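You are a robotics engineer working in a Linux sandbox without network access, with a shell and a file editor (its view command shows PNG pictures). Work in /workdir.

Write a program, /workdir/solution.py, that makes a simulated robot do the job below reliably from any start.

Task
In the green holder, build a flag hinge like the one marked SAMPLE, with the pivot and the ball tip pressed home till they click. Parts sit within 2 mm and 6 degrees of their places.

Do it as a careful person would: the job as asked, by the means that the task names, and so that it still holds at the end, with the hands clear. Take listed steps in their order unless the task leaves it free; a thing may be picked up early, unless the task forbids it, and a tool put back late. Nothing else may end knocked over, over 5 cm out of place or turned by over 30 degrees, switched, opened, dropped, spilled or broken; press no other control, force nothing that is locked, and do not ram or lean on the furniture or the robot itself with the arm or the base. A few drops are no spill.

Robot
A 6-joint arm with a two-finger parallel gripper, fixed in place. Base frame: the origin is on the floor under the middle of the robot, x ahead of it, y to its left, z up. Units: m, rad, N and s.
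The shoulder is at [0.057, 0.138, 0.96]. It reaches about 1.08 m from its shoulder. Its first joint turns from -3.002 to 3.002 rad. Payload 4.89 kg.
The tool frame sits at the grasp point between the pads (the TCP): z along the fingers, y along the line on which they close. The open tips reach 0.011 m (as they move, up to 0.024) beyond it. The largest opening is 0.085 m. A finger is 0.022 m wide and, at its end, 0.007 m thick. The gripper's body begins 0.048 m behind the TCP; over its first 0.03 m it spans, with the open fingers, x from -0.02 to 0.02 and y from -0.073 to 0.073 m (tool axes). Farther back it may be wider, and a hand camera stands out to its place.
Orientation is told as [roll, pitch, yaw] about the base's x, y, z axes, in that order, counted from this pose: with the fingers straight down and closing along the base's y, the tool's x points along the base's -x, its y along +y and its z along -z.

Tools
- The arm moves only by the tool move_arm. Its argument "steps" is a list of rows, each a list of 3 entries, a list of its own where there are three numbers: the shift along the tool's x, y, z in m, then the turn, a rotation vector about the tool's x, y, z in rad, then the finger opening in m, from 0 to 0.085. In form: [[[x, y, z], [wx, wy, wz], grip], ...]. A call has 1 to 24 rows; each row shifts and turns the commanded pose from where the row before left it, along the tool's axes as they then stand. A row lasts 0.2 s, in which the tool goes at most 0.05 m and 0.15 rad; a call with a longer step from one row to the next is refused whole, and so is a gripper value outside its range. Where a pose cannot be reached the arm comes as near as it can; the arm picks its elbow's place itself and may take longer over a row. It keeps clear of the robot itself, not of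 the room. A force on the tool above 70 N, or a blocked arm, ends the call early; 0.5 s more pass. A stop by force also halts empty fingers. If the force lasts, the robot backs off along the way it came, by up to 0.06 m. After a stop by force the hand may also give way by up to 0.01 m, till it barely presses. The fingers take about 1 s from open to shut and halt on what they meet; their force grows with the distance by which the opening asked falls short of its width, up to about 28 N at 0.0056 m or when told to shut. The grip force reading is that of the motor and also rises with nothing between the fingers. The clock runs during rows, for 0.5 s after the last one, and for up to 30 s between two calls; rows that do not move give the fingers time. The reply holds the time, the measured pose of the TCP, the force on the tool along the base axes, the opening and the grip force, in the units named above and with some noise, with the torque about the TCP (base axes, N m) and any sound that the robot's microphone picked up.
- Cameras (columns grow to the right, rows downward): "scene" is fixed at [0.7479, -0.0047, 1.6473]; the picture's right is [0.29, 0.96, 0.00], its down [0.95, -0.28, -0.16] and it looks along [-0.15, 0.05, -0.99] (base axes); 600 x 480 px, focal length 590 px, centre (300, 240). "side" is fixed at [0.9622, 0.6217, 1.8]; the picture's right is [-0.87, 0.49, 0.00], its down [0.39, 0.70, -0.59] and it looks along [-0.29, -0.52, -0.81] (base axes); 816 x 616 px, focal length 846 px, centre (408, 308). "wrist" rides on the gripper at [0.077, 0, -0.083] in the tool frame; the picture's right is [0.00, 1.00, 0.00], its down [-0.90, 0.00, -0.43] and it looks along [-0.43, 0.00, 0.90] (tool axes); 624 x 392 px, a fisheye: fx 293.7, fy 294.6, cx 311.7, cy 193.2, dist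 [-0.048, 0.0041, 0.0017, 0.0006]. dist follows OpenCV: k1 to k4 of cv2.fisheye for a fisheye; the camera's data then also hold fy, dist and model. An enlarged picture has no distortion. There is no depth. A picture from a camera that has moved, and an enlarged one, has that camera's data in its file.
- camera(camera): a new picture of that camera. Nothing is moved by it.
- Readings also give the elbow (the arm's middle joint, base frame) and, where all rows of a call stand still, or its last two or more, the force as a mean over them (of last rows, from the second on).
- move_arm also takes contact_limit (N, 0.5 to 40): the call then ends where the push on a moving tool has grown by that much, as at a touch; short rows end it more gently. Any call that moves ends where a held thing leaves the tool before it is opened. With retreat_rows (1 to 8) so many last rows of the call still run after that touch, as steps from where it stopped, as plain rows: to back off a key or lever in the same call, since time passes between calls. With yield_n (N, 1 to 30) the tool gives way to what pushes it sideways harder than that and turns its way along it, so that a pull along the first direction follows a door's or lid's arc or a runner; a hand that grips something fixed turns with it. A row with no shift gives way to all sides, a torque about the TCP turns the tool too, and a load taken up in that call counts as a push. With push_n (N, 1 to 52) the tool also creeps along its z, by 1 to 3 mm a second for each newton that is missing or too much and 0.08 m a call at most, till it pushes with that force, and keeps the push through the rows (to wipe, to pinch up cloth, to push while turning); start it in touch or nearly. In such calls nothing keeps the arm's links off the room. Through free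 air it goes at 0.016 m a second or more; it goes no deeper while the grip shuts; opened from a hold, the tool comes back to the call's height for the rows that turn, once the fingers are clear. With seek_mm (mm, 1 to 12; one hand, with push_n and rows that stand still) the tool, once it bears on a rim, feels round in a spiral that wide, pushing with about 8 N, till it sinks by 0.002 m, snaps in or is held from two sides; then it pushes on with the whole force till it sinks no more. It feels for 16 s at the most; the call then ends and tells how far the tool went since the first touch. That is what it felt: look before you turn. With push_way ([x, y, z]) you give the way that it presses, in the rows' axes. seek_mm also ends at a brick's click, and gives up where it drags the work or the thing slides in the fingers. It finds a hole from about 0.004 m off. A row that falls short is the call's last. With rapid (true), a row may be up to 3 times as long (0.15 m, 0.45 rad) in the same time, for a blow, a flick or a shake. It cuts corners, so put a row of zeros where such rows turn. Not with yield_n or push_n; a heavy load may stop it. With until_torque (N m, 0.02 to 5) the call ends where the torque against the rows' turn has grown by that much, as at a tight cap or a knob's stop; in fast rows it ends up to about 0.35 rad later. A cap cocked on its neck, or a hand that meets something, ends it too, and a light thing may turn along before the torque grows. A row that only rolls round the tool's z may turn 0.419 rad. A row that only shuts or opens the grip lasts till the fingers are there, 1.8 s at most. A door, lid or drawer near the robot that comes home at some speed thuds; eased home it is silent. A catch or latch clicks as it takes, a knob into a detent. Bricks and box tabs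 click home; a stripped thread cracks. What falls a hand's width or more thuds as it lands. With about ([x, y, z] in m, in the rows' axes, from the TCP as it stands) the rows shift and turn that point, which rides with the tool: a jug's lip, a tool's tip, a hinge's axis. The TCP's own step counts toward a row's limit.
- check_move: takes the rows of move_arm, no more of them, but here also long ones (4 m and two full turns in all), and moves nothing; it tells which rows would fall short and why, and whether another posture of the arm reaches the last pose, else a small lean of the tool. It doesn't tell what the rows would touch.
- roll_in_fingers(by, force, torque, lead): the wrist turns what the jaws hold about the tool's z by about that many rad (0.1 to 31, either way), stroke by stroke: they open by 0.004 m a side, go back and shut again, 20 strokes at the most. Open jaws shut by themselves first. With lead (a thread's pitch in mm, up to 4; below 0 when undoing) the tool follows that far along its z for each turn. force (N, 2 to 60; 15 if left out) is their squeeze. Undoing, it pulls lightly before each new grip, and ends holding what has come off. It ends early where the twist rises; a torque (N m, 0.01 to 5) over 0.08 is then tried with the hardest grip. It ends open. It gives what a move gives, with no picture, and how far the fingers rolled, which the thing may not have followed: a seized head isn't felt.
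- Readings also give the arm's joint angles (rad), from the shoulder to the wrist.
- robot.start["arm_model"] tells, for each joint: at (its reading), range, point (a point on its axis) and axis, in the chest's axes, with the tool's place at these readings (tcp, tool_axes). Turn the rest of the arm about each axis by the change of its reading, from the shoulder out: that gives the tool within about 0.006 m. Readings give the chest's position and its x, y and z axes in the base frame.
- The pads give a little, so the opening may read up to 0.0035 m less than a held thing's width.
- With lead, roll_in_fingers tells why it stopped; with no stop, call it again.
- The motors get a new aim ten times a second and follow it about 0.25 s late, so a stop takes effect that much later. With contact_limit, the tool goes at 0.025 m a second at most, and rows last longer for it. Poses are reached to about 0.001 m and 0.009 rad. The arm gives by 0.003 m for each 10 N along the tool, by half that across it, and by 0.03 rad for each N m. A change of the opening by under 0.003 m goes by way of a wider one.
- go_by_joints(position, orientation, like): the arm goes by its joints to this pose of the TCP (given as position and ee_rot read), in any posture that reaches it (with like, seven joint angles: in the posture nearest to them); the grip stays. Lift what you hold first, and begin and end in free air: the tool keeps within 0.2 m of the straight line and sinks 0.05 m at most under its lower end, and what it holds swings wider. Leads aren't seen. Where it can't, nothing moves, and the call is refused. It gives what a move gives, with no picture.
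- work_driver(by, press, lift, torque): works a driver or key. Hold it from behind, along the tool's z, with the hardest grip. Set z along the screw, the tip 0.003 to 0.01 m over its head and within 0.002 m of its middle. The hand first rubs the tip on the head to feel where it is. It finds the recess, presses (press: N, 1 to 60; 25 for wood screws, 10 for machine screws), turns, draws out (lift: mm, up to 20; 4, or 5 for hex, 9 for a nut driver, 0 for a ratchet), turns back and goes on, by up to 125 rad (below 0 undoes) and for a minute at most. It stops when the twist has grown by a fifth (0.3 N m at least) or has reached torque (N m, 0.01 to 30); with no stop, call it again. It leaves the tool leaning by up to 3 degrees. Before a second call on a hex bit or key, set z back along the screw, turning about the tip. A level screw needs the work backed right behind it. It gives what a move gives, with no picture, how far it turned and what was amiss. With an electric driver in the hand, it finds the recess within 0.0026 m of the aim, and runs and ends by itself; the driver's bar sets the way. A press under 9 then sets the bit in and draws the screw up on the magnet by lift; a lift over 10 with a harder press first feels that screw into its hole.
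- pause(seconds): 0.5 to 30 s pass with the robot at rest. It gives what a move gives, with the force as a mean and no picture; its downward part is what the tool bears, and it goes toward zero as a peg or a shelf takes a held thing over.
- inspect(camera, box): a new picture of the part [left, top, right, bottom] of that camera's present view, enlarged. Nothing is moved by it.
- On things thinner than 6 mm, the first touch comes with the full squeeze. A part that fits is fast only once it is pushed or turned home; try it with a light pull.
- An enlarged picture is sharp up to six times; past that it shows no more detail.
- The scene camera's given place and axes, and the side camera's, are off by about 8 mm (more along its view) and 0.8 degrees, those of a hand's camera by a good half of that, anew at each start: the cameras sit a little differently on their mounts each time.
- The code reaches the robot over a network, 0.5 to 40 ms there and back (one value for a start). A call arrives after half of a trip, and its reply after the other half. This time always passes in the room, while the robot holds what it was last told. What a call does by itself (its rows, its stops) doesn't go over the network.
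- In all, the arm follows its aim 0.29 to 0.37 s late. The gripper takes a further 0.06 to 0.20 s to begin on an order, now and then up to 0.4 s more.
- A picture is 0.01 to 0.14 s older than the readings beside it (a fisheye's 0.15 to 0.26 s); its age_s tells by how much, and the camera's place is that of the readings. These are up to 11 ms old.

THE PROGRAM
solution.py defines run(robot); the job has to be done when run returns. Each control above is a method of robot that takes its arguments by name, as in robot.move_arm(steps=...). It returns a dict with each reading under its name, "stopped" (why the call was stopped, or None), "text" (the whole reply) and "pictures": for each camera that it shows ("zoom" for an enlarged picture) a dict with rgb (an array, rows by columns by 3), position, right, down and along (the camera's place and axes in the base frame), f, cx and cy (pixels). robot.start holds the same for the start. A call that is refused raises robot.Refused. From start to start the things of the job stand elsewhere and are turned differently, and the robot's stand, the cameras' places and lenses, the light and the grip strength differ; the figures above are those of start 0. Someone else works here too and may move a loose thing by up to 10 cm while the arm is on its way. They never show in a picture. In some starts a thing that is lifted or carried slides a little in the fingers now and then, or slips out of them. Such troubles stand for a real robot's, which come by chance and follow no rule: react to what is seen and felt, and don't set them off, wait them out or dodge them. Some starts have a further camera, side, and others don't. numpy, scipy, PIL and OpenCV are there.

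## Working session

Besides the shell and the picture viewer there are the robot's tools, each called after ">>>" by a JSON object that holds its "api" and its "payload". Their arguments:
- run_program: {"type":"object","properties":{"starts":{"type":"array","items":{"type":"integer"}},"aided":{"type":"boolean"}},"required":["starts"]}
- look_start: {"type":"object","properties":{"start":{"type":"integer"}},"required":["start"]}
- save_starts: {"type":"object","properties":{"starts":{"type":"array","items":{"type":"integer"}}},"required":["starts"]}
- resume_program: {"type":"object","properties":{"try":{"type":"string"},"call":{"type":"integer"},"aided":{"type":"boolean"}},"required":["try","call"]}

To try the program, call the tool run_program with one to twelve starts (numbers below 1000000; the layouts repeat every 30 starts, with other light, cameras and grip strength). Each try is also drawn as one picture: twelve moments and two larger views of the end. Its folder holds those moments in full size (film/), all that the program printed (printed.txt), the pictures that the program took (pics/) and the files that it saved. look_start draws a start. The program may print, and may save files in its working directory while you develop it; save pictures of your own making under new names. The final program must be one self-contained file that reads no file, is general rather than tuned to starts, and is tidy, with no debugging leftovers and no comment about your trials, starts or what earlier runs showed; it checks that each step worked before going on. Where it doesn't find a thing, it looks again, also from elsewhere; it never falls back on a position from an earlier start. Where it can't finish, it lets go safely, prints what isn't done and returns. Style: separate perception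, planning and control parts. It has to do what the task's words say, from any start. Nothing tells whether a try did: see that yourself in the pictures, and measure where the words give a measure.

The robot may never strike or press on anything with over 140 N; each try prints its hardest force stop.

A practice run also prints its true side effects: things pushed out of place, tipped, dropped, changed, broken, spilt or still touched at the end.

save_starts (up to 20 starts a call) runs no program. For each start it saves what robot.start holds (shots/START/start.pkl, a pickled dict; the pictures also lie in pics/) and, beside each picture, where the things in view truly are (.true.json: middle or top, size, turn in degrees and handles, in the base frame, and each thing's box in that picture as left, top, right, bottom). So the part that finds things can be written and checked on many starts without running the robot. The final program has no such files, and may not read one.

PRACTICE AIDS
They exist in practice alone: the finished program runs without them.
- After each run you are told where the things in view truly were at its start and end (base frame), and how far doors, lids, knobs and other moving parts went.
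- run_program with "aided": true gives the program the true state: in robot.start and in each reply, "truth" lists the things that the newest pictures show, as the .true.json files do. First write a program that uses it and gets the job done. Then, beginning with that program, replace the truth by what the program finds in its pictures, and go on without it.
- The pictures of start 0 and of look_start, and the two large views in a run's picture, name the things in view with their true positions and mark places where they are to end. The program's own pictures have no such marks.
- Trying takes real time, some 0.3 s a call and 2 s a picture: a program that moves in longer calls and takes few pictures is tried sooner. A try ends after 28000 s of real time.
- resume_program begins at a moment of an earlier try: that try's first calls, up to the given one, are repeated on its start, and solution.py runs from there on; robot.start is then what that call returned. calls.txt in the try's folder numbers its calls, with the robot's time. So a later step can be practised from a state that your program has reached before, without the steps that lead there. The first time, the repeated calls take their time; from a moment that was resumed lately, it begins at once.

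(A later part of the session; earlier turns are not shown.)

>>> {"api": "run_program", "payload": {"starts": [7082,7144,7361,7671,7640,7702,7733,7764,7795,7826]}}

```text
start 7082: the program ran to its end; ended at 637 s after 376 calls; force stops 0; side effects: none; picture: runs/054_start7082/film.png
truly, at the start (base frame, m): short hinge wing middle [0.654, -0.136, 0.757], turned 91.0 degrees; brass washer middle [0.752, 0.095, 0.771], turned -126.0 degrees; black ball race middle [0.725, 0.057, 0.774], turned -126.0 degrees; brass washer middle [0.698, 0.02, 0.771], turned -126.0 degrees; long hinge wing middle [0.783, -0.311, 0.772], turned 45.0 degrees; stepped pivot middle [0.785, 0.057, 0.812], turned -126.0 degrees; ball tip middle [0.747, 0.004, 0.775], turned -126.0 degrees
truly, at the end (base frame, m): short hinge wing middle [0.86, -0.034, 0.781], turned -90.0 degrees; brass washer middle [0.86, -0.015, 0.805], turned -163.0 degrees; black ball race middle [0.86, -0.016, 0.811], turned -122.0 degrees; brass washer middle [0.86, -0.015, 0.816], turned -115.0 degrees; long hinge wing middle [0.861, 0.019, 0.84], turned 89.0 degrees; stepped pivot middle [0.86, -0.015, 0.823], turned -136.0 degrees; ball tip middle [0.86, -0.015, 0.88], turned -134.0 degrees; parts board middle [0.742, 0.044, 0.772], turned -126.0 degrees; parts board middle [0.736, -0.166, 0.768], turned -114.0 degrees; raking hook middle [1.24, 0.129, 0.937], turned -87.0 degrees
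truly, parts that move: hinge's free leaf turns from 178 (shut) to 0 (open) degrees: -0 at the start, -0 to -0 on the way, -0 at the end
Mishap: the arm was stopped on its way: stopped in row 7: the held thing left the tool; the commanded pose is now the measured one.
Mishap: the arm was stopped on its way: stopped in row 7: the held thing left the tool; the commanded pose is now the measured one.
Mishap: the ball tip is not where it was.
The hinge is built.

start 7144: the program ran to its end; ended at 451 s after 261 calls; force stops 0; side effects: none; picture: runs/054_start7144/film.png
truly, at the start (base frame, m): short hinge wing middle [0.638, -0.283, 0.757], turned 84.0 degrees; brass washer middle [0.78, 0.153, 0.771], turned -53.0 degrees; black ball race middle [0.808, 0.116, 0.774], turned -53.0 degrees; brass washer middle [0.835, 0.08, 0.771], turned -53.0 degrees; long hinge wing middle [0.839, -0.279, 0.772], turned 82.0 degrees; stepped pivot middle [0.826, 0.174, 0.812], turned -53.0 degrees; ball tip middle [0.865, 0.122, 0.775], turned -53.0 degrees
truly, at the end (base frame, m): short hinge wing middle [0.81, -0.084, 0.781], turned -90.0 degrees; brass washer middle [0.81, -0.065, 0.816], turned -67.0 degrees; black ball race middle [0.81, -0.065, 0.811], turned -67.0 degrees; brass washer middle [0.81, -0.065, 0.805], turned -75.0 degrees; long hinge wing middle [0.81, -0.031, 0.84], turned 90.0 degrees; stepped pivot middle [0.81, -0.065, 0.823], turned -78.0 degrees; ball tip middle [0.81, -0.065, 0.88], turned -74.0 degrees; parts board middle [0.825, 0.13, 0.772], turned -53.0 degrees; parts board middle [0.715, -0.259, 0.768], turned -90.0 degrees; raking hook middle [1.19, 0.079, 0.937], turned -87.0 degrees
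truly, parts that move: hinge's free leaf turns from 178 (shut) to 0 (open) degrees: -0 at the start, -0 to -0 on the way, -0 at the end
The hinge is built.

start 7361: the program ran to its end; ended at 463 s after 277 calls; force stops 0; side effects: none; picture: runs/054_start7361/film.png
truly, at the start (base frame, m): short hinge wing middle [0.708, -0.184, 0.773], turned -18.0 degrees; brass washer middle [0.755, 0.162, 0.771], turned -99.0 degrees; black ball race middle [0.748, 0.117, 0.774], turned -99.0 degrees; brass washer middle [0.741, 0.072, 0.771], turned -99.0 degrees; long hinge wing middle [0.794, -0.103, 0.756], turned 103.0 degrees; stepped pivot middle [0.802, 0.144, 0.812], turned -99.0 degrees; ball tip middle [0.781, 0.117, 0.775], turned -96.0 degrees
truly, at the end (base frame, m): short hinge wing middle [0.86, -0.084, 0.781], turned -90.0 degrees; brass washer middle [0.86, -0.065, 0.816], turned -108.0 degrees; black ball race middle [0.86, -0.065, 0.811], turned -78.0 degrees; brass washer middle [0.86, -0.065, 0.805], turned -111.0 degrees; long hinge wing middle [0.86, -0.031, 0.84], turned 91.0 degrees; stepped pivot middle [0.86, -0.065, 0.823], turned -120.0 degrees; ball tip middle [0.86, -0.065, 0.88], turned -105.0 degrees; parts board middle [0.769, 0.113, 0.772], turned -99.0 degrees; parts board middle [0.82, -0.255, 0.768], turned -90.0 degrees; raking hook middle [1.24, 0.079, 0.937], turned -87.0 degrees
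The hinge is built.

start 7671: the program ran to its end; ended at 455 s after 265 calls; force stops 0; side effects: none; picture: runs/054_start7671/film.png
truly, at the start (base frame, m): short hinge wing middle [0.817, -0.028, 0.763], turned -175.0 degrees; brass washer middle [0.854, 0.297, 0.771], turned -66.0 degrees; black ball race middle [0.873, 0.255, 0.774], turned -66.0 degrees; brass washer middle [0.892, 0.213, 0.771], turned -66.0 degrees; long hinge wing middle [0.715, 0.019, 0.772], turned 36.0 degrees; stepped pivot middle [0.903, 0.307, 0.812], turned -66.0 degrees; ball tip middle [0.93, 0.248, 0.775], turned -66.0 degrees; parts board middle [0.82, -0.105, 0.768], turned -90.0 degrees; parts board middle [0.893, 0.264, 0.772], turned -66.0 degrees
truly, at the end (base frame, m): short hinge wing middle [0.86, 0.066, 0.781], turned -91.0 degrees; brass washer middle [0.86, 0.085, 0.816], turned -76.0 degrees; black ball race middle [0.86, 0.085, 0.811], turned -64.0 degrees; brass washer middle [0.86, 0.085, 0.805], turned -80.0 degrees; long hinge wing middle [0.861, 0.119, 0.84], turned 89.0 degrees; stepped pivot middle [0.86, 0.085, 0.823], turned -75.0 degrees; ball tip middle [0.86, 0.085, 0.88], turned -77.0 degrees; parts board middle [0.893, 0.264, 0.772], turned -66.0 degrees; parts board middle [0.82, -0.105, 0.768], turned -90.0 degrees; raking hook middle [1.24, 0.229, 0.937], turned -87.0 degrees
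The hinge is built.

start 7640: the program ran to its end; ended at 448 s after 250 calls; force stops 0; side effects: none; picture: runs/054_start7640/film.png
truly, at the start (base frame, m): short hinge wing middle [0.894, -0.146, 0.773], turned 77.0 degrees; brass washer middle [0.793, 0.143, 0.771], turned -119.0 degrees; black ball race middle [0.771, 0.103, 0.774], turned -119.0 degrees; brass washer middle [0.748, 0.063, 0.771], turned -119.0 degrees; long hinge wing middle [0.712, -0.231, 0.772], turned 127.0 degrees; stepped pivot middle [0.83, 0.109, 0.812], turned -119.0 degrees; ball tip middle [0.806, 0.08, 0.775], turned -93.0 degrees; parts board middle [0.82, -0.205, 0.768], turned -90.0 degrees
truly, at the end (base frame, m): short hinge wing middle [0.86, -0.034, 0.781], turned -91.0 degrees; brass washer middle [0.86, -0.015, 0.805], turned -141.0 degrees; black ball race middle [0.86, -0.016, 0.811], turned -138.0 degrees; brass washer middle [0.86, -0.015, 0.816], turned -109.0 degrees; long hinge wing middle [0.86, 0.019, 0.84], turned 90.0 degrees; stepped pivot middle [0.86, -0.015, 0.823], turned -132.0 degrees; ball tip middle [0.86, -0.015, 0.88], turned -104.0 degrees; parts board middle [0.79, 0.092, 0.772], turned -119.0 degrees; parts board middle [0.82, -0.205, 0.768], turned -90.0 degrees; raking hook middle [1.24, 0.129, 0.937], turned -87.0 degrees
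truly, parts that move: press ram slides from 0 (shut) to 86 (open) mm: -0 at the start, -0 to -0 on the way, -0 at the end
The hinge is built.

start 7702: the program ran to its end; ended at 582 s after 338 calls; force stops 0; side effects: none; picture: runs/054_start7702/film.png
truly, at the start (base frame, m): short hinge wing middle [0.81, -0.328, 0.773], turned -148.0 degrees; brass washer middle [0.868, 0.164, 0.771], turned -87.0 degrees; black ball race middle [0.871, 0.118, 0.774], turned -87.0 degrees; brass washer middle [0.873, 0.072, 0.771], turned -87.0 degrees; long hinge wing middle [0.704, -0.131, 0.772], turned 43.0 degrees; stepped pivot middle [0.918, 0.156, 0.812], turned -87.0 degrees; ball tip middle [0.921, 0.091, 0.775], turned -87.0 degrees
truly, at the end (base frame, m): short hinge wing middle [0.86, -0.034, 0.781], turned -90.0 degrees; brass washer middle [0.86, -0.015, 0.816], turned -105.0 degrees; black ball race middle [0.86, -0.015, 0.811], turned -90.0 degrees; brass washer middle [0.86, -0.015, 0.805], turned -90.0 degrees; long hinge wing middle [0.86, 0.019, 0.84], turned 90.0 degrees; stepped pivot middle [0.86, -0.015, 0.823], turned -95.0 degrees; ball tip middle [0.86, -0.015, 0.88], turned -89.0 degrees; parts board middle [0.893, 0.119, 0.772], turned -87.0 degrees; parts board middle [0.82, -0.205, 0.768], turned -90.0 degrees; raking hook middle [1.24, 0.129, 0.937], turned -87.0 degrees
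truly, parts that move: press ram slides from 0 (shut) to 86 (open) mm: -0 at the start, -0 to -0 on the way, -0 at the end; hinge's free leaf turns from 178 (shut) to 0 (open) degrees: -0 at the start, -0 to -0 on the way, -0 at the end
Mishap: the arm was stopped on its way: stopped in row 12: the held thing left the tool; the commanded pose is now the measured one.
Mishap: the ball tip is not where it was.
The hinge is built.

start 7733: the program ran to its end; ended at 443 s after 255 calls; force stops 0; side effects: none; picture: runs/054_start7733/film.png
truly, at the start (base frame, m): short hinge wing middle [0.764, -0.206, 0.773], turned 68.0 degrees; brass washer middle [0.903, 0.164, 0.771], turned -109.0 degrees; black ball race middle [0.889, 0.12, 0.774], turned -109.0 degrees; brass washer middle [0.874, 0.076, 0.771], turned -109.0 degrees; long hinge wing middle [0.943, -0.288, 0.772], turned 73.0 degrees; stepped pivot middle [0.946, 0.138, 0.812], turned -109.0 degrees; ball tip middle [0.943, 0.104, 0.775], turned 1.0 degrees
truly, at the end (base frame, m): short hinge wing middle [0.91, -0.084, 0.781], turned -90.0 degrees; brass washer middle [0.91, -0.065, 0.816], turned -125.0 degrees; black ball race middle [0.91, -0.065, 0.811], turned -109.0 degrees; brass washer middle [0.91, -0.066, 0.805], turned -116.0 degrees; long hinge wing middle [0.911, -0.031, 0.84], turned 89.0 degrees; stepped pivot middle [0.91, -0.065, 0.823], turned -120.0 degrees; ball tip middle [0.91, -0.065, 0.88], turned -22.0 degrees; parts board middle [0.909, 0.113, 0.772], turned -109.0 degrees; parts board middle [0.87, -0.255, 0.768], turned -90.0 degrees; raking hook middle [1.29, 0.079, 0.937], turned -87.0 degrees
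truly, parts that move: press ram slides from 0 (shut) to 86 (open) mm: -0 at the start, -0 to -0 on the way, -0 at the end; hinge's free leaf turns from 178 (shut) to 0 (open) degrees: -0 at the start, -0 to -0 on the way, -0 at the end
Mishap: the ball tip is not where it was.
The hinge is built.

start 7764: the program ran to its end; ended at 428 s after 248 calls; force stops 0; side effects: none; picture: runs/054_start7764/film.png
truly, at the start (base frame, m): short hinge wing middle [0.895, -0.344, 0.773], turned -162.0 degrees; brass washer middle [0.796, 0.219, 0.771], turned -119.0 degrees; black ball race middle [0.774, 0.178, 0.774], turned -119.0 degrees; brass washer middle [0.751, 0.138, 0.771], turned -119.0 degrees; long hinge wing middle [0.941, -0.216, 0.772], turned -114.0 degrees; stepped pivot middle [0.833, 0.185, 0.812], turned -119.0 degrees; ball tip middle [0.802, 0.128, 0.775], turned -119.0 degrees
truly, at the end (base frame, m): short hinge wing middle [0.91, -0.034, 0.781], turned -89.0 degrees; brass washer middle [0.91, -0.015, 0.816], turned -142.0 degrees; black ball race middle [0.91, -0.015, 0.811], turned -150.0 degrees; brass washer middle [0.91, -0.015, 0.805], turned -116.0 degrees; long hinge wing middle [0.91, 0.019, 0.84], turned 90.0 degrees; stepped pivot middle [0.91, -0.015, 0.823], turned -135.0 degrees; ball tip middle [0.91, -0.015, 0.88], turned -127.0 degrees; parts board middle [0.793, 0.167, 0.772], turned -119.0 degrees; parts board middle [0.87, -0.205, 0.768], turned -90.0 degrees; raking hook middle [1.29, 0.129, 0.937], turned -87.0 degrees
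truly, parts that move: press ram slides from 0 (shut) to 86 (open) mm: -0 at the start, -0 to -0 on the way, -0 at the end; hinge's free leaf turns from 178 (shut) to 0 (open) degrees: -0 at the start, -0 to -0 on the way, -0 at the end; hinge's free leaf turns from 178 (shut) to 0 (open) degrees: -0 at the start, -0 to -0 on the way, -0 at the end; hinge's free leaf turns from 178 (shut) to 0 (open) degrees: -0 at the start, -0 to -0 on the way, -0 at the end
The hinge is built.

start 7795: the program ran to its end; ended at 546 s after 315 calls; force stops 0; side effects: none; picture: runs/054_start7795/film.png
truly, at the start (base frame, m): short hinge wing middle [0.889, -0.241, 0.773], turned -65.0 degrees; brass washer middle [0.736, 0.256, 0.771], turned -98.0 degrees; black ball race middle [0.73, 0.21, 0.774], turned -98.0 degrees; brass washer middle [0.723, 0.164, 0.771], turned -98.0 degrees; long hinge wing middle [0.784, 0.01, 0.772], turned -48.0 degrees; stepped pivot middle [0.783, 0.238, 0.812], turned -98.0 degrees; ball tip middle [0.78, 0.149, 0.775], turned 95.0 degrees
truly, at the end (base frame, m): short hinge wing middle [0.91, 0.066, 0.781], turned -90.0 degrees; brass washer middle [0.91, 0.085, 0.816], turned -105.0 degrees; black ball race middle [0.91, 0.085, 0.811], turned -95.0 degrees; brass washer middle [0.91, 0.085, 0.805], turned -106.0 degrees; long hinge wing middle [0.91, 0.119, 0.84], turned 90.0 degrees; stepped pivot middle [0.91, 0.085, 0.823], turned -105.0 degrees; ball tip middle [0.91, 0.085, 0.88], turned 91.0 degrees; parts board middle [0.751, 0.207, 0.772], turned -98.0 degrees; parts board middle [0.87, -0.105, 0.768], turned -90.0 degrees; raking hook middle [1.29, 0.229, 0.937], turned -87.0 degrees
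truly, parts that move: press ram slides from 0 (shut) to 86 (open) mm: -0 at the start, -0 to -0 on the way, -0 at the end; hinge's free leaf turns from 178 (shut) to 0 (open) degrees: -0 at the start, -0 to -0 on the way, -0 at the end
Mishap: the arm was stopped on its way: stopped in row 7: the held thing left the tool; the commanded pose is now the measured one.
Mishap: the arm was stopped on its way: stopped in row 7: the held thing left the tool; the commanded pose is now the measured one.
The hinge is built.

start 7826: the program ran to its end; ended at 373 s after 222 calls; force stops 0; side effects: none; picture: runs/054_start7826/film.png
truly, at the start (base frame, m): short hinge wing middle [0.725, -0.025, 0.783], turned -41.0 degrees; brass washer middle [0.905, 0.23, 0.771], turned -78.0 degrees; black ball race middle [0.915, 0.185, 0.774], turned -78.0 degrees; brass washer middle [0.925, 0.141, 0.771], turned -78.0 degrees; long hinge wing middle [0.785, -0.247, 0.772], turned -22.0 degrees; stepped pivot middle [0.956, 0.23, 0.812], turned -78.0 degrees; ball tip middle [0.984, 0.149, 0.775], turned 124.0 degrees; parts board middle [0.771, -0.04, 0.768], turned -77.0 degrees
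truly, at the end (base frame, m): short hinge wing middle [0.86, 0.016, 0.781], turned -90.0 degrees; brass washer middle [0.861, 0.035, 0.816], turned -75.0 degrees; black ball race middle [0.861, 0.035, 0.811], turned -76.0 degrees; brass washer middle [0.861, 0.035, 0.805], turned -106.0 degrees; long hinge wing middle [0.86, 0.069, 0.84], turned 91.0 degrees; stepped pivot middle [0.86, 0.035, 0.823], turned -93.0 degrees; ball tip middle [0.86, 0.035, 0.88], turned 101.0 degrees; parts board middle [0.937, 0.19, 0.772], turned -78.0 degrees; parts board middle [0.771, -0.04, 0.768], turned -77.0 degrees; raking hook middle [1.24, 0.179, 0.937], turned -87.0 degrees
truly, parts that move: hinge's free leaf turns from 178 (shut) to 0 (open) degrees: -0 at the start, -0 to -0 on the way, -0 at the end
The hinge is built.
```

View /workdir/runs/054_start7082/film.png

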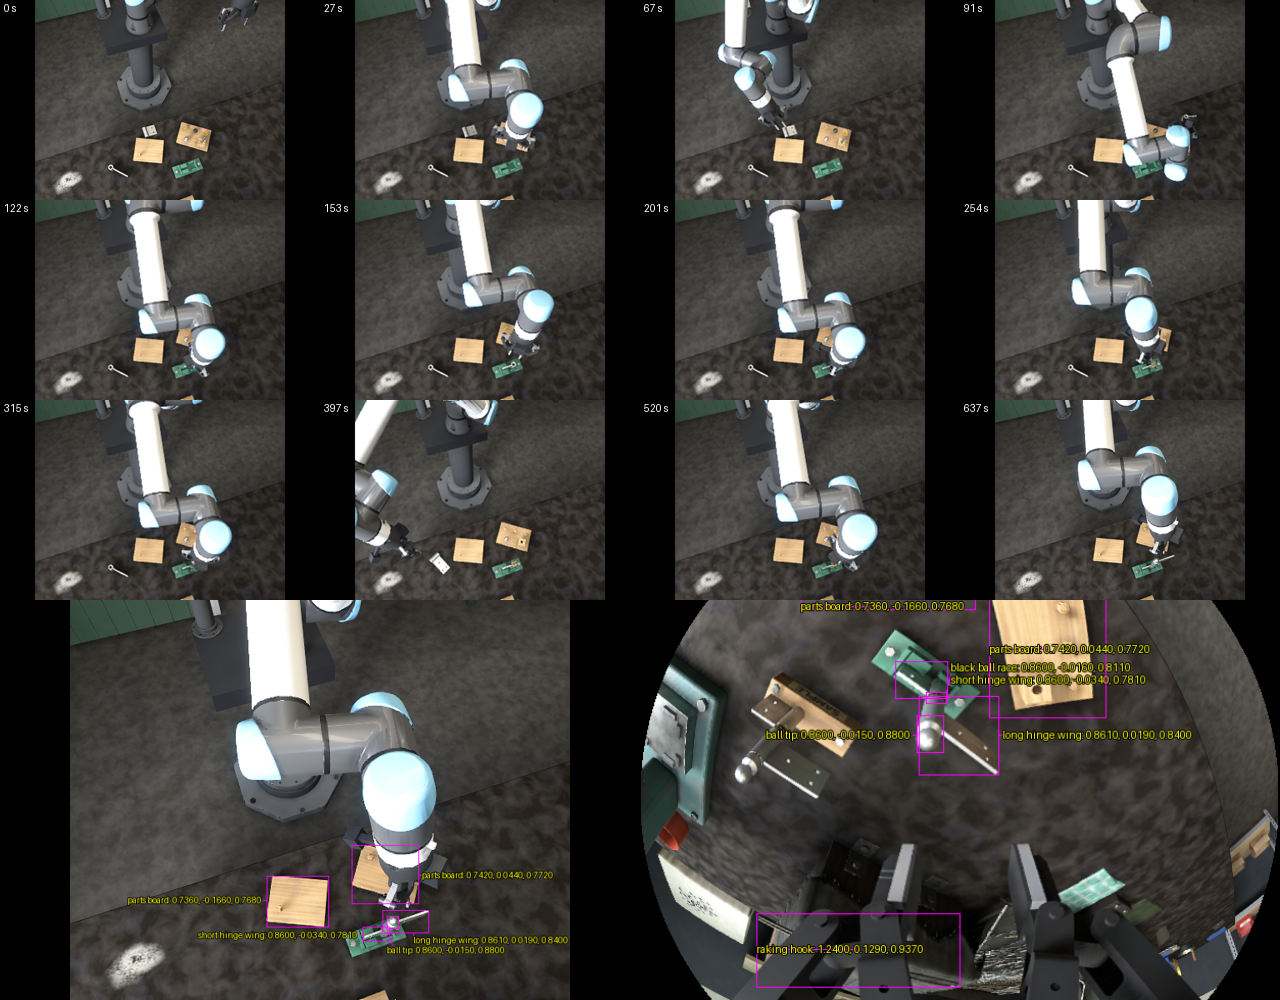

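```bash
cd /workdir; for s in 7082 7702 7795; do echo == $s; ls runs/054_start$s; grep -n -i "left the tool\|thud" runs/054_start$s/calls.txt | cut -c1-260 | head; done; head -5 runs/054_start7082/calls.txt | cut -c1-300
```

```text
== 7082
calls.txt
film
film.png
pics
printed.txt
solution.py
== 7702
calls.txt
film
film.png
pics
printed.txt
solution.py
== 7795
calls.txt
film
film.png
pics
printed.txt
solution.py
1 1.4 s move_arm
2 2.9 s move_arm
3 6.3 s move_arm
4 6.3 s inspect
5 8.9 s move_arm
```

>>> {"api": "run_program", "payload": {"starts": [7020,7051,7113,7175,7206,7237,7268,7857,7888,7919]}}

```text
start 7020: the program ran to its end; ended at 405 s after 234 calls; force stops 0; side effects: none; picture: runs/055_start7020/film.png
truly, at the start (base frame, m): short hinge wing middle [0.706, -0.068, 0.773], turned 164.0 degrees; brass washer middle [0.702, 0.222, 0.771], turned -98.0 degrees; black ball race middle [0.696, 0.176, 0.774], turned -98.0 degrees; brass washer middle [0.689, 0.131, 0.771], turned -98.0 degrees; long hinge wing middle [0.743, 0.009, 0.772], turned 179.0 degrees; stepped pivot middle [0.749, 0.204, 0.812], turned -98.0 degrees; ball tip middle [0.749, 0.158, 0.775], turned 85.0 degrees; parts board middle [0.718, 0.173, 0.772], turned -98.0 degrees; parts board middle [0.82, -0.105, 0.768], turned -90.0 degrees
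truly, at the end (base frame, m): short hinge wing middle [0.86, 0.066, 0.781], turned -90.0 degrees; brass washer middle [0.86, 0.085, 0.805], turned -60.0 degrees; black ball race middle [0.86, 0.085, 0.811], turned -116.0 degrees; brass washer middle [0.86, 0.085, 0.816], turned -106.0 degrees; long hinge wing middle [0.86, 0.119, 0.84], turned 90.0 degrees; stepped pivot middle [0.86, 0.085, 0.823], turned -105.0 degrees; ball tip middle [0.86, 0.085, 0.88], turned 72.0 degrees; parts board middle [0.718, 0.173, 0.772], turned -98.0 degrees; parts board middle [0.82, -0.105, 0.768], turned -90.0 degrees; raking hook middle [1.24, 0.229, 0.937], turned -87.0 degrees
truly, parts that move: press ram slides from 0 (shut) to 86 (open) mm: -0 at the start, -0 to -0 on the way, -0 at the end
The hinge is built.

start 7051: the program ran to its end; ended at 401 s after 230 calls; force stops 0; side effects: none; picture: runs/055_start7051/film.png
truly, at the start (base frame, m): short hinge wing middle [0.866, -0.048, 0.778], turned 12.0 degrees; brass washer middle [0.797, 0.2, 0.771], turned -123.0 degrees; black ball race middle [0.772, 0.161, 0.774], turned -123.0 degrees; brass washer middle [0.747, 0.123, 0.771], turned -123.0 degrees; long hinge wing middle [0.924, -0.278, 0.772], turned -166.0 degrees; stepped pivot middle [0.832, 0.164, 0.812], turned -123.0 degrees; ball tip middle [0.796, 0.109, 0.775], turned -123.0 degrees
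truly, at the end (base frame, m): short hinge wing middle [0.91, 0.015, 0.781], turned -90.0 degrees; brass washer middle [0.91, 0.034, 0.805], turned -127.0 degrees; black ball race middle [0.91, 0.034, 0.811], turned -120.0 degrees; brass washer middle [0.91, 0.034, 0.816], turned -128.0 degrees; long hinge wing middle [0.91, 0.069, 0.84], turned 89.0 degrees; stepped pivot middle [0.91, 0.035, 0.823], turned -138.0 degrees; ball tip middle [0.91, 0.035, 0.88], turned -134.0 degrees; parts board middle [0.79, 0.149, 0.772], turned -123.0 degrees; parts board middle [0.87, -0.155, 0.768], turned -90.0 degrees; raking hook middle [1.29, 0.179, 0.937], turned -87.0 degrees
truly, parts that move: hinge's free leaf turns from 178 (shut) to 0 (open) degrees: -0 at the start, -0 to -0 on the way, -0 at the end; hinge's free leaf turns from 178 (shut) to 0 (open) degrees: -0 at the start, -0 to -0 on the way, -0 at the end
The hinge is built.

start 7113: the program ran to its end; ended at 447 s after 256 calls; force stops 0; side effects: none; picture: runs/055_start7113/film.png
truly, at the start (base frame, m): short hinge wing middle [0.653, -0.345, 0.773], turned 45.0 degrees; brass washer middle [0.695, 0.071, 0.771], turned -95.0 degrees; black ball race middle [0.691, 0.025, 0.774], turned -95.0 degrees; brass washer middle [0.686, -0.021, 0.771], turned -95.0 degrees; long hinge wing middle [0.694, -0.134, 0.772], turned -59.0 degrees; stepped pivot middle [0.742, 0.055, 0.812], turned -95.0 degrees; ball tip middle [0.735, 0.023, 0.775], turned 160.0 degrees
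truly, at the end (base frame, m): short hinge wing middle [0.81, -0.084, 0.781], turned -90.0 degrees; brass washer middle [0.81, -0.065, 0.816], turned -102.0 degrees; black ball race middle [0.81, -0.065, 0.811], turned -88.0 degrees; brass washer middle [0.81, -0.065, 0.805], turned -108.0 degrees; long hinge wing middle [0.81, -0.031, 0.84], turned 91.0 degrees; stepped pivot middle [0.81, -0.065, 0.823], turned -104.0 degrees; ball tip middle [0.81, -0.065, 0.88], turned 149.0 degrees; parts board middle [0.712, 0.023, 0.772], turned -95.0 degrees; parts board middle [0.77, -0.255, 0.768], turned -90.0 degrees; raking hook middle [1.19, 0.079, 0.937], turned -87.0 degrees
The hinge is built.

start 7175: the program ran to its end; ended at 512 s after 295 calls; force stops 0; side effects: none; picture: runs/055_start7175/film.png
truly, at the start (base frame, m): short hinge wing middle [0.87, -0.114, 0.783], turned -76.0 degrees; brass washer middle [0.826, 0.278, 0.771], turned -79.0 degrees; black ball race middle [0.834, 0.232, 0.774], turned -79.0 degrees; brass washer middle [0.843, 0.187, 0.771], turned -79.0 degrees; long hinge wing middle [0.701, -0.151, 0.772], turned -154.0 degrees; stepped pivot middle [0.876, 0.276, 0.812], turned -79.0 degrees; ball tip middle [0.888, 0.212, 0.775], turned -79.0 degrees
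truly, at the end (base frame, m): short hinge wing middle [0.86, 0.016, 0.781], turned -90.0 degrees; brass washer middle [0.86, 0.035, 0.816], turned -89.0 degrees; black ball race middle [0.86, 0.035, 0.811], turned -97.0 degrees; brass washer middle [0.86, 0.035, 0.805], turned -105.0 degrees; long hinge wing middle [0.86, 0.069, 0.84], turned 90.0 degrees; stepped pivot middle [0.86, 0.035, 0.823], turned -90.0 degrees; ball tip middle [0.86, 0.035, 0.88], turned -94.0 degrees; parts board middle [0.856, 0.237, 0.772], turned -79.0 degrees; parts board middle [0.844, -0.125, 0.768], turned -102.0 degrees; raking hook middle [1.24, 0.179, 0.937], turned -87.0 degrees
Mishap: the arm was stopped on its way: stopped in row 7: the held thing left the tool; the commanded pose is now the measured one.
Mishap: the ball tip is not where it was.
The hinge is built.

start 7206: the program ran to its end; ended at 413 s after 242 calls; force stops 0; side effects: none; picture: runs/055_start7206/film.png
truly, at the start (base frame, m): short hinge wing middle [0.845, -0.3, 0.773], turned 21.0 degrees; brass washer middle [0.841, 0.245, 0.771], turned -91.0 degrees; black ball race middle [0.84, 0.199, 0.774], turned -91.0 degrees; brass washer middle [0.838, 0.153, 0.771], turned -91.0 degrees; long hinge wing middle [0.638, -0.02, 0.772], turned -132.0 degrees; stepped pivot middle [0.889, 0.233, 0.812], turned -91.0 degrees; ball tip middle [0.899, 0.162, 0.775], turned -118.0 degrees; parts board middle [0.77, -0.155, 0.768], turned -90.0 degrees
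truly, at the end (base frame, m): short hinge wing middle [0.81, 0.015, 0.781], turned -90.0 degrees; brass washer middle [0.81, 0.034, 0.816], turned -107.0 degrees; black ball race middle [0.81, 0.035, 0.811], turned -90.0 degrees; brass washer middle [0.81, 0.035, 0.805], turned -90.0 degrees; long hinge wing middle [0.81, 0.069, 0.84], turned 90.0 degrees; stepped pivot middle [0.81, 0.035, 0.823], turned -106.0 degrees; ball tip middle [0.81, 0.035, 0.88], turned -134.0 degrees; parts board middle [0.862, 0.198, 0.772], turned -91.0 degrees; parts board middle [0.77, -0.155, 0.768], turned -90.0 degrees; raking hook middle [1.19, 0.179, 0.937], turned -87.0 degrees
truly, parts that move: press ram slides from 0 (shut) to 86 (open) mm: -0 at the start, -0 to -0 on the way, -0 at the end; hinge's free leaf turns from 178 (shut) to 0 (open) degrees: -0 at the start, -0 to -0 on the way, -0 at the end; hinge's free leaf turns from 178 (shut) to 0 (open) degrees: -0 at the start, -0 to -0 on the way, -0 at the end
The hinge is built.

start 7237: the program ran to its end; ended at 446 s after 265 calls; force stops 0; side effects: none; picture: runs/055_start7237/film.png
truly, at the start (base frame, m): short hinge wing middle [0.676, -0.106, 0.773], turned -141.0 degrees; brass washer middle [0.843, 0.287, 0.771], turned -79.0 degrees; black ball race middle [0.851, 0.242, 0.774], turned -79.0 degrees; brass washer middle [0.86, 0.196, 0.771], turned -79.0 degrees; long hinge wing middle [0.777, 0.073, 0.772], turned 51.0 degrees; stepped pivot middle [0.893, 0.285, 0.812], turned -79.0 degrees; ball tip middle [0.898, 0.206, 0.775], turned 2.0 degrees
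truly, at the end (base frame, m): short hinge wing middle [0.86, 0.066, 0.781], turned -90.0 degrees; brass washer middle [0.86, 0.085, 0.816], turned -105.0 degrees; black ball race middle [0.86, 0.085, 0.811], turned -105.0 degrees; brass washer middle [0.86, 0.085, 0.805], turned -74.0 degrees; long hinge wing middle [0.86, 0.119, 0.84], turned 90.0 degrees; stepped pivot middle [0.86, 0.085, 0.823], turned -90.0 degrees; ball tip middle [0.86, 0.085, 0.88], turned -11.0 degrees; parts board middle [0.873, 0.246, 0.772], turned -79.0 degrees; parts board middle [0.82, -0.105, 0.768], turned -90.0 degrees; raking hook middle [1.24, 0.229, 0.937], turned -87.0 degrees
truly, parts that move: press ram slides from 0 (shut) to 86 (open) mm: -0 at the start, -0 to -0 on the way, -0 at the end
The hinge is built.

start 7268: the program ran to its end; ended at 398 s after 233 calls; force stops 0; side effects: none; picture: runs/055_start7268/film.png
truly, at the start (base frame, m): short hinge wing middle [0.899, -0.146, 0.773], turned -71.0 degrees; brass washer middle [0.751, 0.204, 0.771], turned -116.0 degrees; black ball race middle [0.731, 0.163, 0.774], turned -116.0 degrees; brass washer middle [0.711, 0.121, 0.771], turned -116.0 degrees; long hinge wing middle [0.766, -0.071, 0.772], turned 121.0 degrees; stepped pivot middle [0.79, 0.173, 0.812], turned -116.0 degrees; ball tip middle [0.752, 0.109, 0.775], turned -82.0 degrees; parts board middle [0.751, 0.153, 0.772], turned -116.0 degrees
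truly, at the end (base frame, m): short hinge wing middle [0.86, -0.034, 0.781], turned -90.0 degrees; brass washer middle [0.86, -0.016, 0.816], turned -115.0 degrees; black ball race middle [0.86, -0.016, 0.811], turned -122.0 degrees; brass washer middle [0.86, -0.016, 0.805], turned -135.0 degrees; long hinge wing middle [0.86, 0.019, 0.84], turned 90.0 degrees; stepped pivot middle [0.86, -0.015, 0.823], turned -136.0 degrees; ball tip middle [0.86, -0.015, 0.88], turned -104.0 degrees; parts board middle [0.751, 0.153, 0.772], turned -116.0 degrees; parts board middle [0.82, -0.205, 0.768], turned -90.0 degrees; raking hook middle [1.24, 0.129, 0.937], turned -87.0 degrees
truly, parts that move: press ram slides from 0 (shut) to 86 (open) mm: -0 at the start, -0 to -0 on the way, -0 at the end
The hinge is built.

start 7857: the program ran to its end; ended at 451 s after 261 calls; force stops 0; side effects: none; picture: runs/055_start7857/film.png
truly, at the start (base frame, m): short hinge wing middle [0.885, -0.166, 0.773], turned 27.0 degrees; brass washer middle [0.698, 0.125, 0.771], turned -72.0 degrees; black ball race middle [0.712, 0.081, 0.774], turned -72.0 degrees; brass washer middle [0.726, 0.038, 0.771], turned -72.0 degrees; long hinge wing middle [0.714, -0.139, 0.772], turned 124.0 degrees; stepped pivot middle [0.748, 0.13, 0.812], turned -72.0 degrees; ball tip middle [0.761, 0.077, 0.775], turned 93.0 degrees; parts board middle [0.733, 0.088, 0.772], turned -72.0 degrees
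truly, at the end (base frame, m): short hinge wing middle [0.86, -0.084, 0.781], turned -90.0 degrees; brass washer middle [0.86, -0.065, 0.805], turned -106.0 degrees; black ball race middle [0.86, -0.065, 0.811], turned -74.0 degrees; brass washer middle [0.86, -0.065, 0.816], turned -77.0 degrees; long hinge wing middle [0.86, -0.031, 0.84], turned 90.0 degrees; stepped pivot middle [0.86, -0.065, 0.823], turned -90.0 degrees; ball tip middle [0.86, -0.065, 0.88], turned 91.0 degrees; parts board middle [0.733, 0.088, 0.772], turned -72.0 degrees; parts board middle [0.82, -0.255, 0.768], turned -90.0 degrees; raking hook middle [1.24, 0.079, 0.937], turned -87.0 degrees
truly, parts that move: press ram slides from 0 (shut) to 86 (open) mm: -0 at the start, -0 to -0 on the way, -0 at the end
The hinge is built.

start 7888: the program ran to its end; ended at 413 s after 237 calls; force stops 0; side effects: none; picture: runs/055_start7888/film.png
truly, at the start (base frame, m): short hinge wing middle [0.695, -0.072, 0.773], turned -100.0 degrees; brass washer middle [0.812, 0.28, 0.771], turned -119.0 degrees; black ball race middle [0.79, 0.24, 0.774], turned -119.0 degrees; brass washer middle [0.768, 0.2, 0.771], turned -119.0 degrees; long hinge wing middle [0.901, -0.109, 0.772], turned -66.0 degrees; stepped pivot middle [0.85, 0.247, 0.812], turned -119.0 degrees; ball tip middle [0.833, 0.22, 0.775], turned -119.0 degrees; parts board middle [0.809, 0.229, 0.772], turned -119.0 degrees
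truly, at the end (base frame, m): short hinge wing middle [0.86, 0.066, 0.781], turned -90.0 degrees; brass washer middle [0.86, 0.084, 0.816], turned -149.0 degrees; black ball race middle [0.86, 0.085, 0.811], turned -134.0 degrees; brass washer middle [0.86, 0.084, 0.805], turned -123.0 degrees; long hinge wing middle [0.86, 0.119, 0.84], turned 90.0 degrees; stepped pivot middle [0.86, 0.085, 0.823], turned -133.0 degrees; ball tip middle [0.86, 0.085, 0.88], turned -124.0 degrees; parts board middle [0.809, 0.229, 0.772], turned -119.0 degrees; parts board middle [0.82, -0.105, 0.768], turned -90.0 degrees; raking hook middle [1.24, 0.229, 0.937], turned -87.0 degrees
truly, parts that move: press ram slides from 0 (shut) to 86 (open) mm: -0 at the start, -0 to -0 on the way, -0 at the end
The hinge is built.

start 7919: the program ran to its end; ended at 528 s after 303 calls; force stops 0; side effects: none; picture: runs/055_start7919/film.png
truly, at the start (base frame, m): short hinge wing middle [0.854, -0.16, 0.773], turned -44.0 degrees; brass washer middle [0.757, 0.236, 0.771], turned -125.0 degrees; black ball race middle [0.731, 0.199, 0.774], turned -125.0 degrees; brass washer middle [0.705, 0.161, 0.771], turned -125.0 degrees; long hinge wing middle [0.676, -0.152, 0.772], turned 40.0 degrees; stepped pivot middle [0.791, 0.2, 0.812], turned -125.0 degrees; ball tip middle [0.741, 0.122, 0.775], turned -23.0 degrees
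truly, at the end (base frame, m): short hinge wing middle [0.81, -0.034, 0.781], turned -90.0 degrees; brass washer middle [0.81, -0.015, 0.805], turned -138.0 degrees; black ball race middle [0.81, -0.015, 0.811], turned -134.0 degrees; brass washer middle [0.81, -0.015, 0.816], turned -133.0 degrees; long hinge wing middle [0.81, 0.019, 0.84], turned 90.0 degrees; stepped pivot middle [0.81, -0.015, 0.823], turned -137.0 degrees; ball tip middle [0.81, -0.015, 0.88], turned -17.0 degrees; parts board middle [0.749, 0.186, 0.772], turned -125.0 degrees; parts board middle [0.77, -0.205, 0.768], turned -90.0 degrees; raking hook middle [1.19, 0.129, 0.937], turned -87.0 degrees
truly, parts that move: press ram slides from 0 (shut) to 86 (open) mm: -0 at the start, -0 to -0 on the way, -0 at the end
Mishap: the arm was stopped on its way: stopped in row 12: the held thing left the tool; the commanded pose is now the measured one.
The hinge is built.
```

>>> {"api": "run_program", "payload": {"starts": [7299,7330,7392,7423,7454,7485,7516,7547,7578,7609]}}

```text
start 7299: the program ran to its end; ended at 519 s after 284 calls; force stops 0; side effects: none; picture: runs/056_start7299/film.png
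truly, at the start (base frame, m): short hinge wing middle [0.642, -0.267, 0.783], turned -145.0 degrees; brass washer middle [0.694, 0.137, 0.771], turned -70.0 degrees; black ball race middle [0.71, 0.094, 0.774], turned -70.0 degrees; brass washer middle [0.725, 0.051, 0.771], turned -70.0 degrees; long hinge wing middle [0.817, -0.177, 0.772], turned 171.0 degrees; stepped pivot middle [0.744, 0.144, 0.812], turned -70.0 degrees; ball tip middle [0.782, 0.057, 0.775], turned -81.0 degrees; parts board middle [0.73, 0.102, 0.772], turned -70.0 degrees
truly, at the end (base frame, m): short hinge wing middle [0.81, -0.034, 0.781], turned -90.0 degrees; brass washer middle [0.81, -0.015, 0.816], turned -87.0 degrees; black ball race middle [0.81, -0.015, 0.811], turned -87.0 degrees; brass washer middle [0.81, -0.015, 0.805], turned -57.0 degrees; long hinge wing middle [0.811, 0.019, 0.84], turned 89.0 degrees; stepped pivot middle [0.81, -0.015, 0.823], turned -92.0 degrees; ball tip middle [0.81, -0.015, 0.88], turned -89.0 degrees; parts board middle [0.73, 0.102, 0.772], turned -70.0 degrees; parts board middle [0.686, -0.212, 0.768], turned -94.0 degrees; raking hook middle [1.19, 0.129, 0.937], turned -87.0 degrees
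truly, parts that move: press ram slides from 0 (shut) to 86 (open) mm: -0 at the start, -0 to -0 on the way, -0 at the end
Mishap: the arm was stopped on its way: stopped in row 12: the held thing left the tool; the commanded pose is now the measured one.
The hinge is built.

start 7330: the program ran to its end; ended at 385 s after 228 calls; force stops 0; side effects: none; picture: runs/056_start7330/film.png
truly, at the start (base frame, m): short hinge wing middle [0.734, -0.032, 0.773], turned -108.0 degrees; brass washer middle [0.875, 0.388, 0.771], turned -107.0 degrees; black ball race middle [0.862, 0.344, 0.774], turned -107.0 degrees; brass washer middle [0.848, 0.3, 0.771], turned -107.0 degrees; long hinge wing middle [0.746, 0.091, 0.772], turned 159.0 degrees; stepped pivot middle [0.919, 0.363, 0.812], turned -107.0 degrees; ball tip middle [0.909, 0.315, 0.775], turned -170.0 degrees; parts board middle [0.87, -0.055, 0.768], turned -90.0 degrees
truly, at the end (base frame, m): short hinge wing middle [0.91, 0.116, 0.781], turned -90.0 degrees; brass washer middle [0.91, 0.135, 0.805], turned -133.0 degrees; black ball race middle [0.91, 0.135, 0.811], turned -119.0 degrees; brass washer middle [0.91, 0.135, 0.816], turned -133.0 degrees; long hinge wing middle [0.91, 0.169, 0.84], turned 90.0 degrees; stepped pivot middle [0.91, 0.135, 0.823], turned -117.0 degrees; ball tip middle [0.91, 0.135, 0.88], turned 167.0 degrees; parts board middle [0.883, 0.338, 0.772], turned -107.0 degrees; parts board middle [0.87, -0.055, 0.768], turned -90.0 degrees; raking hook middle [1.29, 0.279, 0.937], turned -87.0 degrees
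truly, parts that move: press ram slides from 0 (shut) to 86 (open) mm: -0 at the start, -0 to -0 on the way, -0 at the end
The hinge is built.

start 7392: the program ran to its end; ended at 418 s after 245 calls; force stops 0; side effects: none; picture: runs/056_start7392/film.png
truly, at the start (base frame, m): short hinge wing middle [0.773, 0.441, 0.777], turned 23.0 degrees; brass washer middle [0.579, 0.602, 0.771], turned -32.0 degrees; black ball race middle [0.617, 0.577, 0.774], turned -32.0 degrees; brass washer middle [0.656, 0.552, 0.771], turned -32.0 degrees; long hinge wing middle [0.876, 0.218, 0.772], turned 45.0 degrees; stepped pivot middle [0.614, 0.637, 0.812], turned -32.0 degrees; ball tip middle [0.669, 0.602, 0.775], turned -32.0 degrees
truly, at the end (base frame, m): short hinge wing middle [0.703, 0.442, 0.781], turned -45.0 degrees; brass washer middle [0.69, 0.456, 0.816], turned -39.0 degrees; black ball race middle [0.69, 0.456, 0.811], turned -30.0 degrees; brass washer middle [0.69, 0.456, 0.805], turned -45.0 degrees; long hinge wing middle [0.666, 0.48, 0.84], turned 134.0 degrees; stepped pivot middle [0.69, 0.456, 0.823], turned -47.0 degrees; ball tip middle [0.689, 0.456, 0.88], turned -57.0 degrees; parts board middle [0.629, 0.596, 0.772], turned -32.0 degrees; parts board middle [0.795, 0.293, 0.768], turned -45.0 degrees; raking hook middle [0.856, 0.827, 0.937], turned -42.0 degrees
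truly, parts that move: press ram slides from 0 (shut) to 86 (open) mm: -0 at the start, -0 to -0 on the way, -0 at the end
The hinge is built.

start 7423: the program ran to its end; ended at 604 s after 340 calls; force stops 0; side effects: none; picture: runs/056_start7423/film.png
truly, at the start (base frame, m): short hinge wing middle [0.823, -0.071, 0.783], turned 66.0 degrees; brass washer middle [0.798, 0.265, 0.771], turned -88.0 degrees; black ball race middle [0.799, 0.219, 0.774], turned -88.0 degrees; brass washer middle [0.801, 0.173, 0.771], turned -88.0 degrees; long hinge wing middle [0.961, -0.125, 0.772], turned 84.0 degrees; stepped pivot middle [0.847, 0.256, 0.812], turned -88.0 degrees; ball tip middle [0.849, 0.191, 0.775], turned -88.0 degrees
truly, at the end (base frame, m): short hinge wing middle [0.96, 0.066, 0.781], turned -90.0 degrees; brass washer middle [0.96, 0.085, 0.816], turned -92.0 degrees; black ball race middle [0.96, 0.085, 0.811], turned -122.0 degrees; brass washer middle [0.96, 0.085, 0.805], turned -64.0 degrees; long hinge wing middle [0.962, 0.119, 0.84], turned 86.0 degrees; stepped pivot middle [0.96, 0.085, 0.823], turned -114.0 degrees; ball tip middle [0.96, 0.085, 0.88], turned -28.0 degrees; parts board middle [0.848, -0.039, 0.768], turned -97.0 degrees; parts board middle [0.821, 0.22, 0.772], turned -88.0 degrees; raking hook middle [1.34, 0.229, 0.937], turned -87.0 degrees
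truly, parts that move: press ram slides from 0 (shut) to 86 (open) mm: -0 at the start, -0 to -0 on the way, -0 at the end; hinge's free leaf turns from 178 (shut) to 0 (open) degrees: -0 at the start, -0 to -0 on the way, -0 at the end
Mishap: no free way for the arm.
Mishap: no free way for the arm.
Mishap: no free way for the arm.
Mishap: no free way for the arm.
Mishap: no free way for the arm.
Mishap: no free way for the arm.
Mishap: no free way for the arm.
Mishap: no free way for the arm.
Mishap: no free way for the arm.
Mishap: no free way for the arm.
Mishap: no free way for the arm.
Mishap: no free way for the arm.
Not done: truing up the long wing.

start 7454: the program ran to its end; ended at 391 s after 227 calls; force stops 0; side effects: none; picture: runs/056_start7454/film.png
truly, at the start (base frame, m): short hinge wing middle [0.856, -0.356, 0.779], turned 44.0 degrees; brass washer middle [0.862, 0.129, 0.771], turned -100.0 degrees; black ball race middle [0.854, 0.084, 0.774], turned -100.0 degrees; brass washer middle [0.846, 0.039, 0.771], turned -100.0 degrees; long hinge wing middle [0.81, -0.118, 0.772], turned -164.0 degrees; stepped pivot middle [0.909, 0.11, 0.812], turned -100.0 degrees; ball tip middle [0.897, 0.046, 0.775], turned -100.0 degrees; parts board middle [0.876, 0.08, 0.772], turned -100.0 degrees
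truly, at the end (base frame, m): short hinge wing middle [0.91, -0.084, 0.781], turned -90.0 degrees; brass washer middle [0.91, -0.065, 0.805], turned -114.0 degrees; black ball race middle [0.91, -0.065, 0.811], turned -105.0 degrees; brass washer middle [0.91, -0.065, 0.816], turned -105.0 degrees; long hinge wing middle [0.91, -0.031, 0.84], turned 90.0 degrees; stepped pivot middle [0.91, -0.065, 0.823], turned -105.0 degrees; ball tip middle [0.91, -0.065, 0.88], turned -112.0 degrees; parts board middle [0.876, 0.08, 0.772], turned -100.0 degrees; parts board middle [0.878, -0.279, 0.768], turned -113.0 degrees; raking hook middle [1.29, 0.079, 0.937], turned -87.0 degrees
truly, parts that move: press ram slides from 0 (shut) to 86 (open) mm: -0 at the start, -0 to -0 on the way, -0 at the end; hinge's free leaf turns from 178 (shut) to 0 (open) degrees: -0 at the start, -0 to -0 on the way, -0 at the end
The hinge is built.

start 7485: the program ran to its end; ended at 405 s after 243 calls; force stops 0; side effects: none; picture: runs/056_start7485/film.png
truly, at the start (base frame, m): short hinge wing middle [0.626, -0.029, 0.783], turned 1.0 degrees; brass washer middle [0.685, 0.267, 0.771], turned -61.0 degrees; black ball race middle [0.707, 0.226, 0.774], turned -61.0 degrees; brass washer middle [0.729, 0.186, 0.771], turned -61.0 degrees; long hinge wing middle [0.748, -0.15, 0.772], turned 28.0 degrees; stepped pivot middle [0.733, 0.281, 0.812], turned -61.0 degrees; ball tip middle [0.764, 0.224, 0.775], turned -61.0 degrees; parts board middle [0.726, 0.237, 0.772], turned -61.0 degrees; parts board middle [0.665, -0.014, 0.768], turned -106.0 degrees
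truly, at the end (base frame, m): short hinge wing middle [0.81, 0.116, 0.781], turned -91.0 degrees; brass washer middle [0.81, 0.135, 0.805], turned -104.0 degrees; black ball race middle [0.81, 0.135, 0.811], turned -74.0 degrees; brass washer middle [0.81, 0.135, 0.816], turned -64.0 degrees; long hinge wing middle [0.81, 0.169, 0.84], turned 90.0 degrees; stepped pivot middle [0.81, 0.135, 0.823], turned -79.0 degrees; ball tip middle [0.81, 0.135, 0.88], turned -72.0 degrees; parts board middle [0.726, 0.237, 0.772], turned -61.0 degrees; parts board middle [0.665, -0.014, 0.768], turned -106.0 degrees; raking hook middle [1.19, 0.279, 0.937], turned -87.0 degrees
truly, parts that move: press ram slides from 0 (shut) to 86 (open) mm: -0 at the start, -0 to -0 on the way, -0 at the end; hinge's free leaf turns from 178 (shut) to 0 (open) degrees: -0 at the start, -0 to -0 on the way, -0 at the end
The hinge is built.

start 7516: the program ran to its end; ended at 419 s after 243 calls; force stops 0; side effects: none; picture: runs/056_start7516/film.png
truly, at the start (base frame, m): short hinge wing middle [0.772, -0.117, 0.773], turned -147.0 degrees; brass washer middle [0.869, 0.129, 0.771], turned -91.0 degrees; black ball race middle [0.868, 0.083, 0.774], turned -91.0 degrees; brass washer middle [0.868, 0.037, 0.771], turned -91.0 degrees; long hinge wing middle [0.887, -0.176, 0.776], turned -72.0 degrees; stepped pivot middle [0.918, 0.117, 0.812], turned -91.0 degrees; ball tip middle [0.903, 0.061, 0.775], turned -71.0 degrees
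truly, at the end (base frame, m): short hinge wing middle [0.86, -0.084, 0.781], turned -90.0 degrees; brass washer middle [0.86, -0.065, 0.805], turned -90.0 degrees; black ball race middle [0.86, -0.066, 0.811], turned -105.0 degrees; brass washer middle [0.86, -0.066, 0.816], turned -95.0 degrees; long hinge wing middle [0.86, -0.031, 0.84], turned 90.0 degrees; stepped pivot middle [0.86, -0.065, 0.823], turned -102.0 degrees; ball tip middle [0.86, -0.065, 0.88], turned -81.0 degrees; parts board middle [0.89, 0.083, 0.772], turned -91.0 degrees; parts board middle [0.82, -0.255, 0.768], turned -90.0 degrees; raking hook middle [1.24, 0.079, 0.937], turned -87.0 degrees
truly, parts that move: press ram slides from 0 (shut) to 86 (open) mm: -0 at the start, -0 to -0 on the way, -0 at the end
Mishap: the ball tip is not where it was.
The hinge is built.

start 7547: the program ran to its end; ended at 412 s after 245 calls; force stops 0; side effects: none; picture: runs/056_start7547/film.png
truly, at the start (base frame, m): short hinge wing middle [0.759, -0.157, 0.773], turned 133.0 degrees; brass washer middle [0.729, 0.152, 0.771], turned -63.0 degrees; black ball race middle [0.75, 0.111, 0.774], turned -63.0 degrees; brass washer middle [0.771, 0.07, 0.771], turned -63.0 degrees; long hinge wing middle [0.819, -0.038, 0.772], turned 134.0 degrees; stepped pivot middle [0.778, 0.164, 0.812], turned -63.0 degrees; ball tip middle [0.807, 0.106, 0.775], turned -63.0 degrees
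truly, at the end (base frame, m): short hinge wing middle [0.91, -0.035, 0.781], turned -90.0 degrees; brass washer middle [0.91, -0.016, 0.805], turned -76.0 degrees; black ball race middle [0.91, -0.016, 0.811], turned -74.0 degrees; brass washer middle [0.91, -0.016, 0.816], turned -77.0 degrees; long hinge wing middle [0.911, 0.019, 0.84], turned 89.0 degrees; stepped pivot middle [0.91, -0.015, 0.823], turned -74.0 degrees; ball tip middle [0.91, -0.015, 0.88], turned -75.0 degrees; parts board middle [0.77, 0.121, 0.772], turned -63.0 degrees; parts board middle [0.87, -0.205, 0.768], turned -90.0 degrees; raking hook middle [1.29, 0.129, 0.937], turned -87.0 degrees
The hinge is built.

start 7578: the program ran to its end; ended at 431 s after 246 calls; force stops 0; side effects: none; picture: runs/056_start7578/film.png
truly, at the start (base frame, m): short hinge wing middle [0.715, -0.211, 0.773], turned 71.0 degrees; brass washer middle [0.778, 0.142, 0.771], turned -91.0 degrees; black ball race middle [0.777, 0.096, 0.774], turned -91.0 degrees; brass washer middle [0.776, 0.05, 0.771], turned -91.0 degrees; long hinge wing middle [0.836, -0.367, 0.772], turned 37.0 degrees; stepped pivot middle [0.827, 0.13, 0.812], turned -91.0 degrees; ball tip middle [0.826, 0.095, 0.775], turned 138.0 degrees; parts board middle [0.799, 0.095, 0.772], turned -91.0 degrees; parts board middle [0.82, -0.255, 0.768], turned -90.0 degrees
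truly, at the end (base frame, m): short hinge wing middle [0.86, -0.084, 0.781], turned -90.0 degrees; brass washer middle [0.86, -0.065, 0.816], turned -107.0 degrees; black ball race middle [0.86, -0.065, 0.811], turned -90.0 degrees; brass washer middle [0.86, -0.065, 0.805], turned -90.0 degrees; long hinge wing middle [0.86, -0.031, 0.84], turned 90.0 degrees; stepped pivot middle [0.86, -0.065, 0.823], turned -105.0 degrees; ball tip middle [0.86, -0.065, 0.88], turned 127.0 degrees; parts board middle [0.799, 0.095, 0.772], turned -91.0 degrees; parts board middle [0.82, -0.255, 0.768], turned -90.0 degrees; raking hook middle [1.24, 0.079, 0.937], turned -87.0 degrees
truly, parts that move: press ram slides from 0 (shut) to 86 (open) mm: -0 at the start, -0 to -0 on the way, -0 at the end; hinge's free leaf turns from 178 (shut) to 0 (open) degrees: -0 at the start, -0 to -0 on the way, -0 at the end
The hinge is built.

start 7609: the program ran to its end; ended at 407 s after 232 calls; force stops 0; side effects: none; picture: runs/056_start7609/film.png
truly, at the start (base frame, m): short hinge wing middle [0.84, -0.266, 0.783], turned 119.0 degrees; brass washer middle [0.973, 0.144, 0.771], turned -122.0 degrees; black ball race middle [0.949, 0.105, 0.774], turned -122.0 degrees; brass washer middle [0.924, 0.066, 0.771], turned -122.0 degrees; long hinge wing middle [0.823, -0.101, 0.772], turned -117.0 degrees; stepped pivot middle [1.009, 0.109, 0.812], turned -122.0 degrees; ball tip middle [0.974, 0.054, 0.775], turned -122.0 degrees
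truly, at the end (base frame, m): short hinge wing middle [0.91, -0.034, 0.781], turned -90.0 degrees; brass washer middle [0.91, -0.015, 0.805], turned -155.0 degrees; black ball race middle [0.91, -0.015, 0.811], turned -134.0 degrees; brass washer middle [0.91, -0.015, 0.816], turned -116.0 degrees; long hinge wing middle [0.911, 0.019, 0.84], turned 90.0 degrees; stepped pivot middle [0.91, -0.015, 0.823], turned -136.0 degrees; ball tip middle [0.91, -0.015, 0.88], turned -121.0 degrees; parts board middle [0.967, 0.094, 0.772], turned -122.0 degrees; parts board middle [0.872, -0.253, 0.768], turned -84.0 degrees; raking hook middle [1.29, 0.129, 0.937], turned -87.0 degrees
truly, parts that move: press ram slides from 0 (shut) to 86 (open) mm: -0 at the start, -0 to -0 on the way, -0 at the end
The hinge is built.
```

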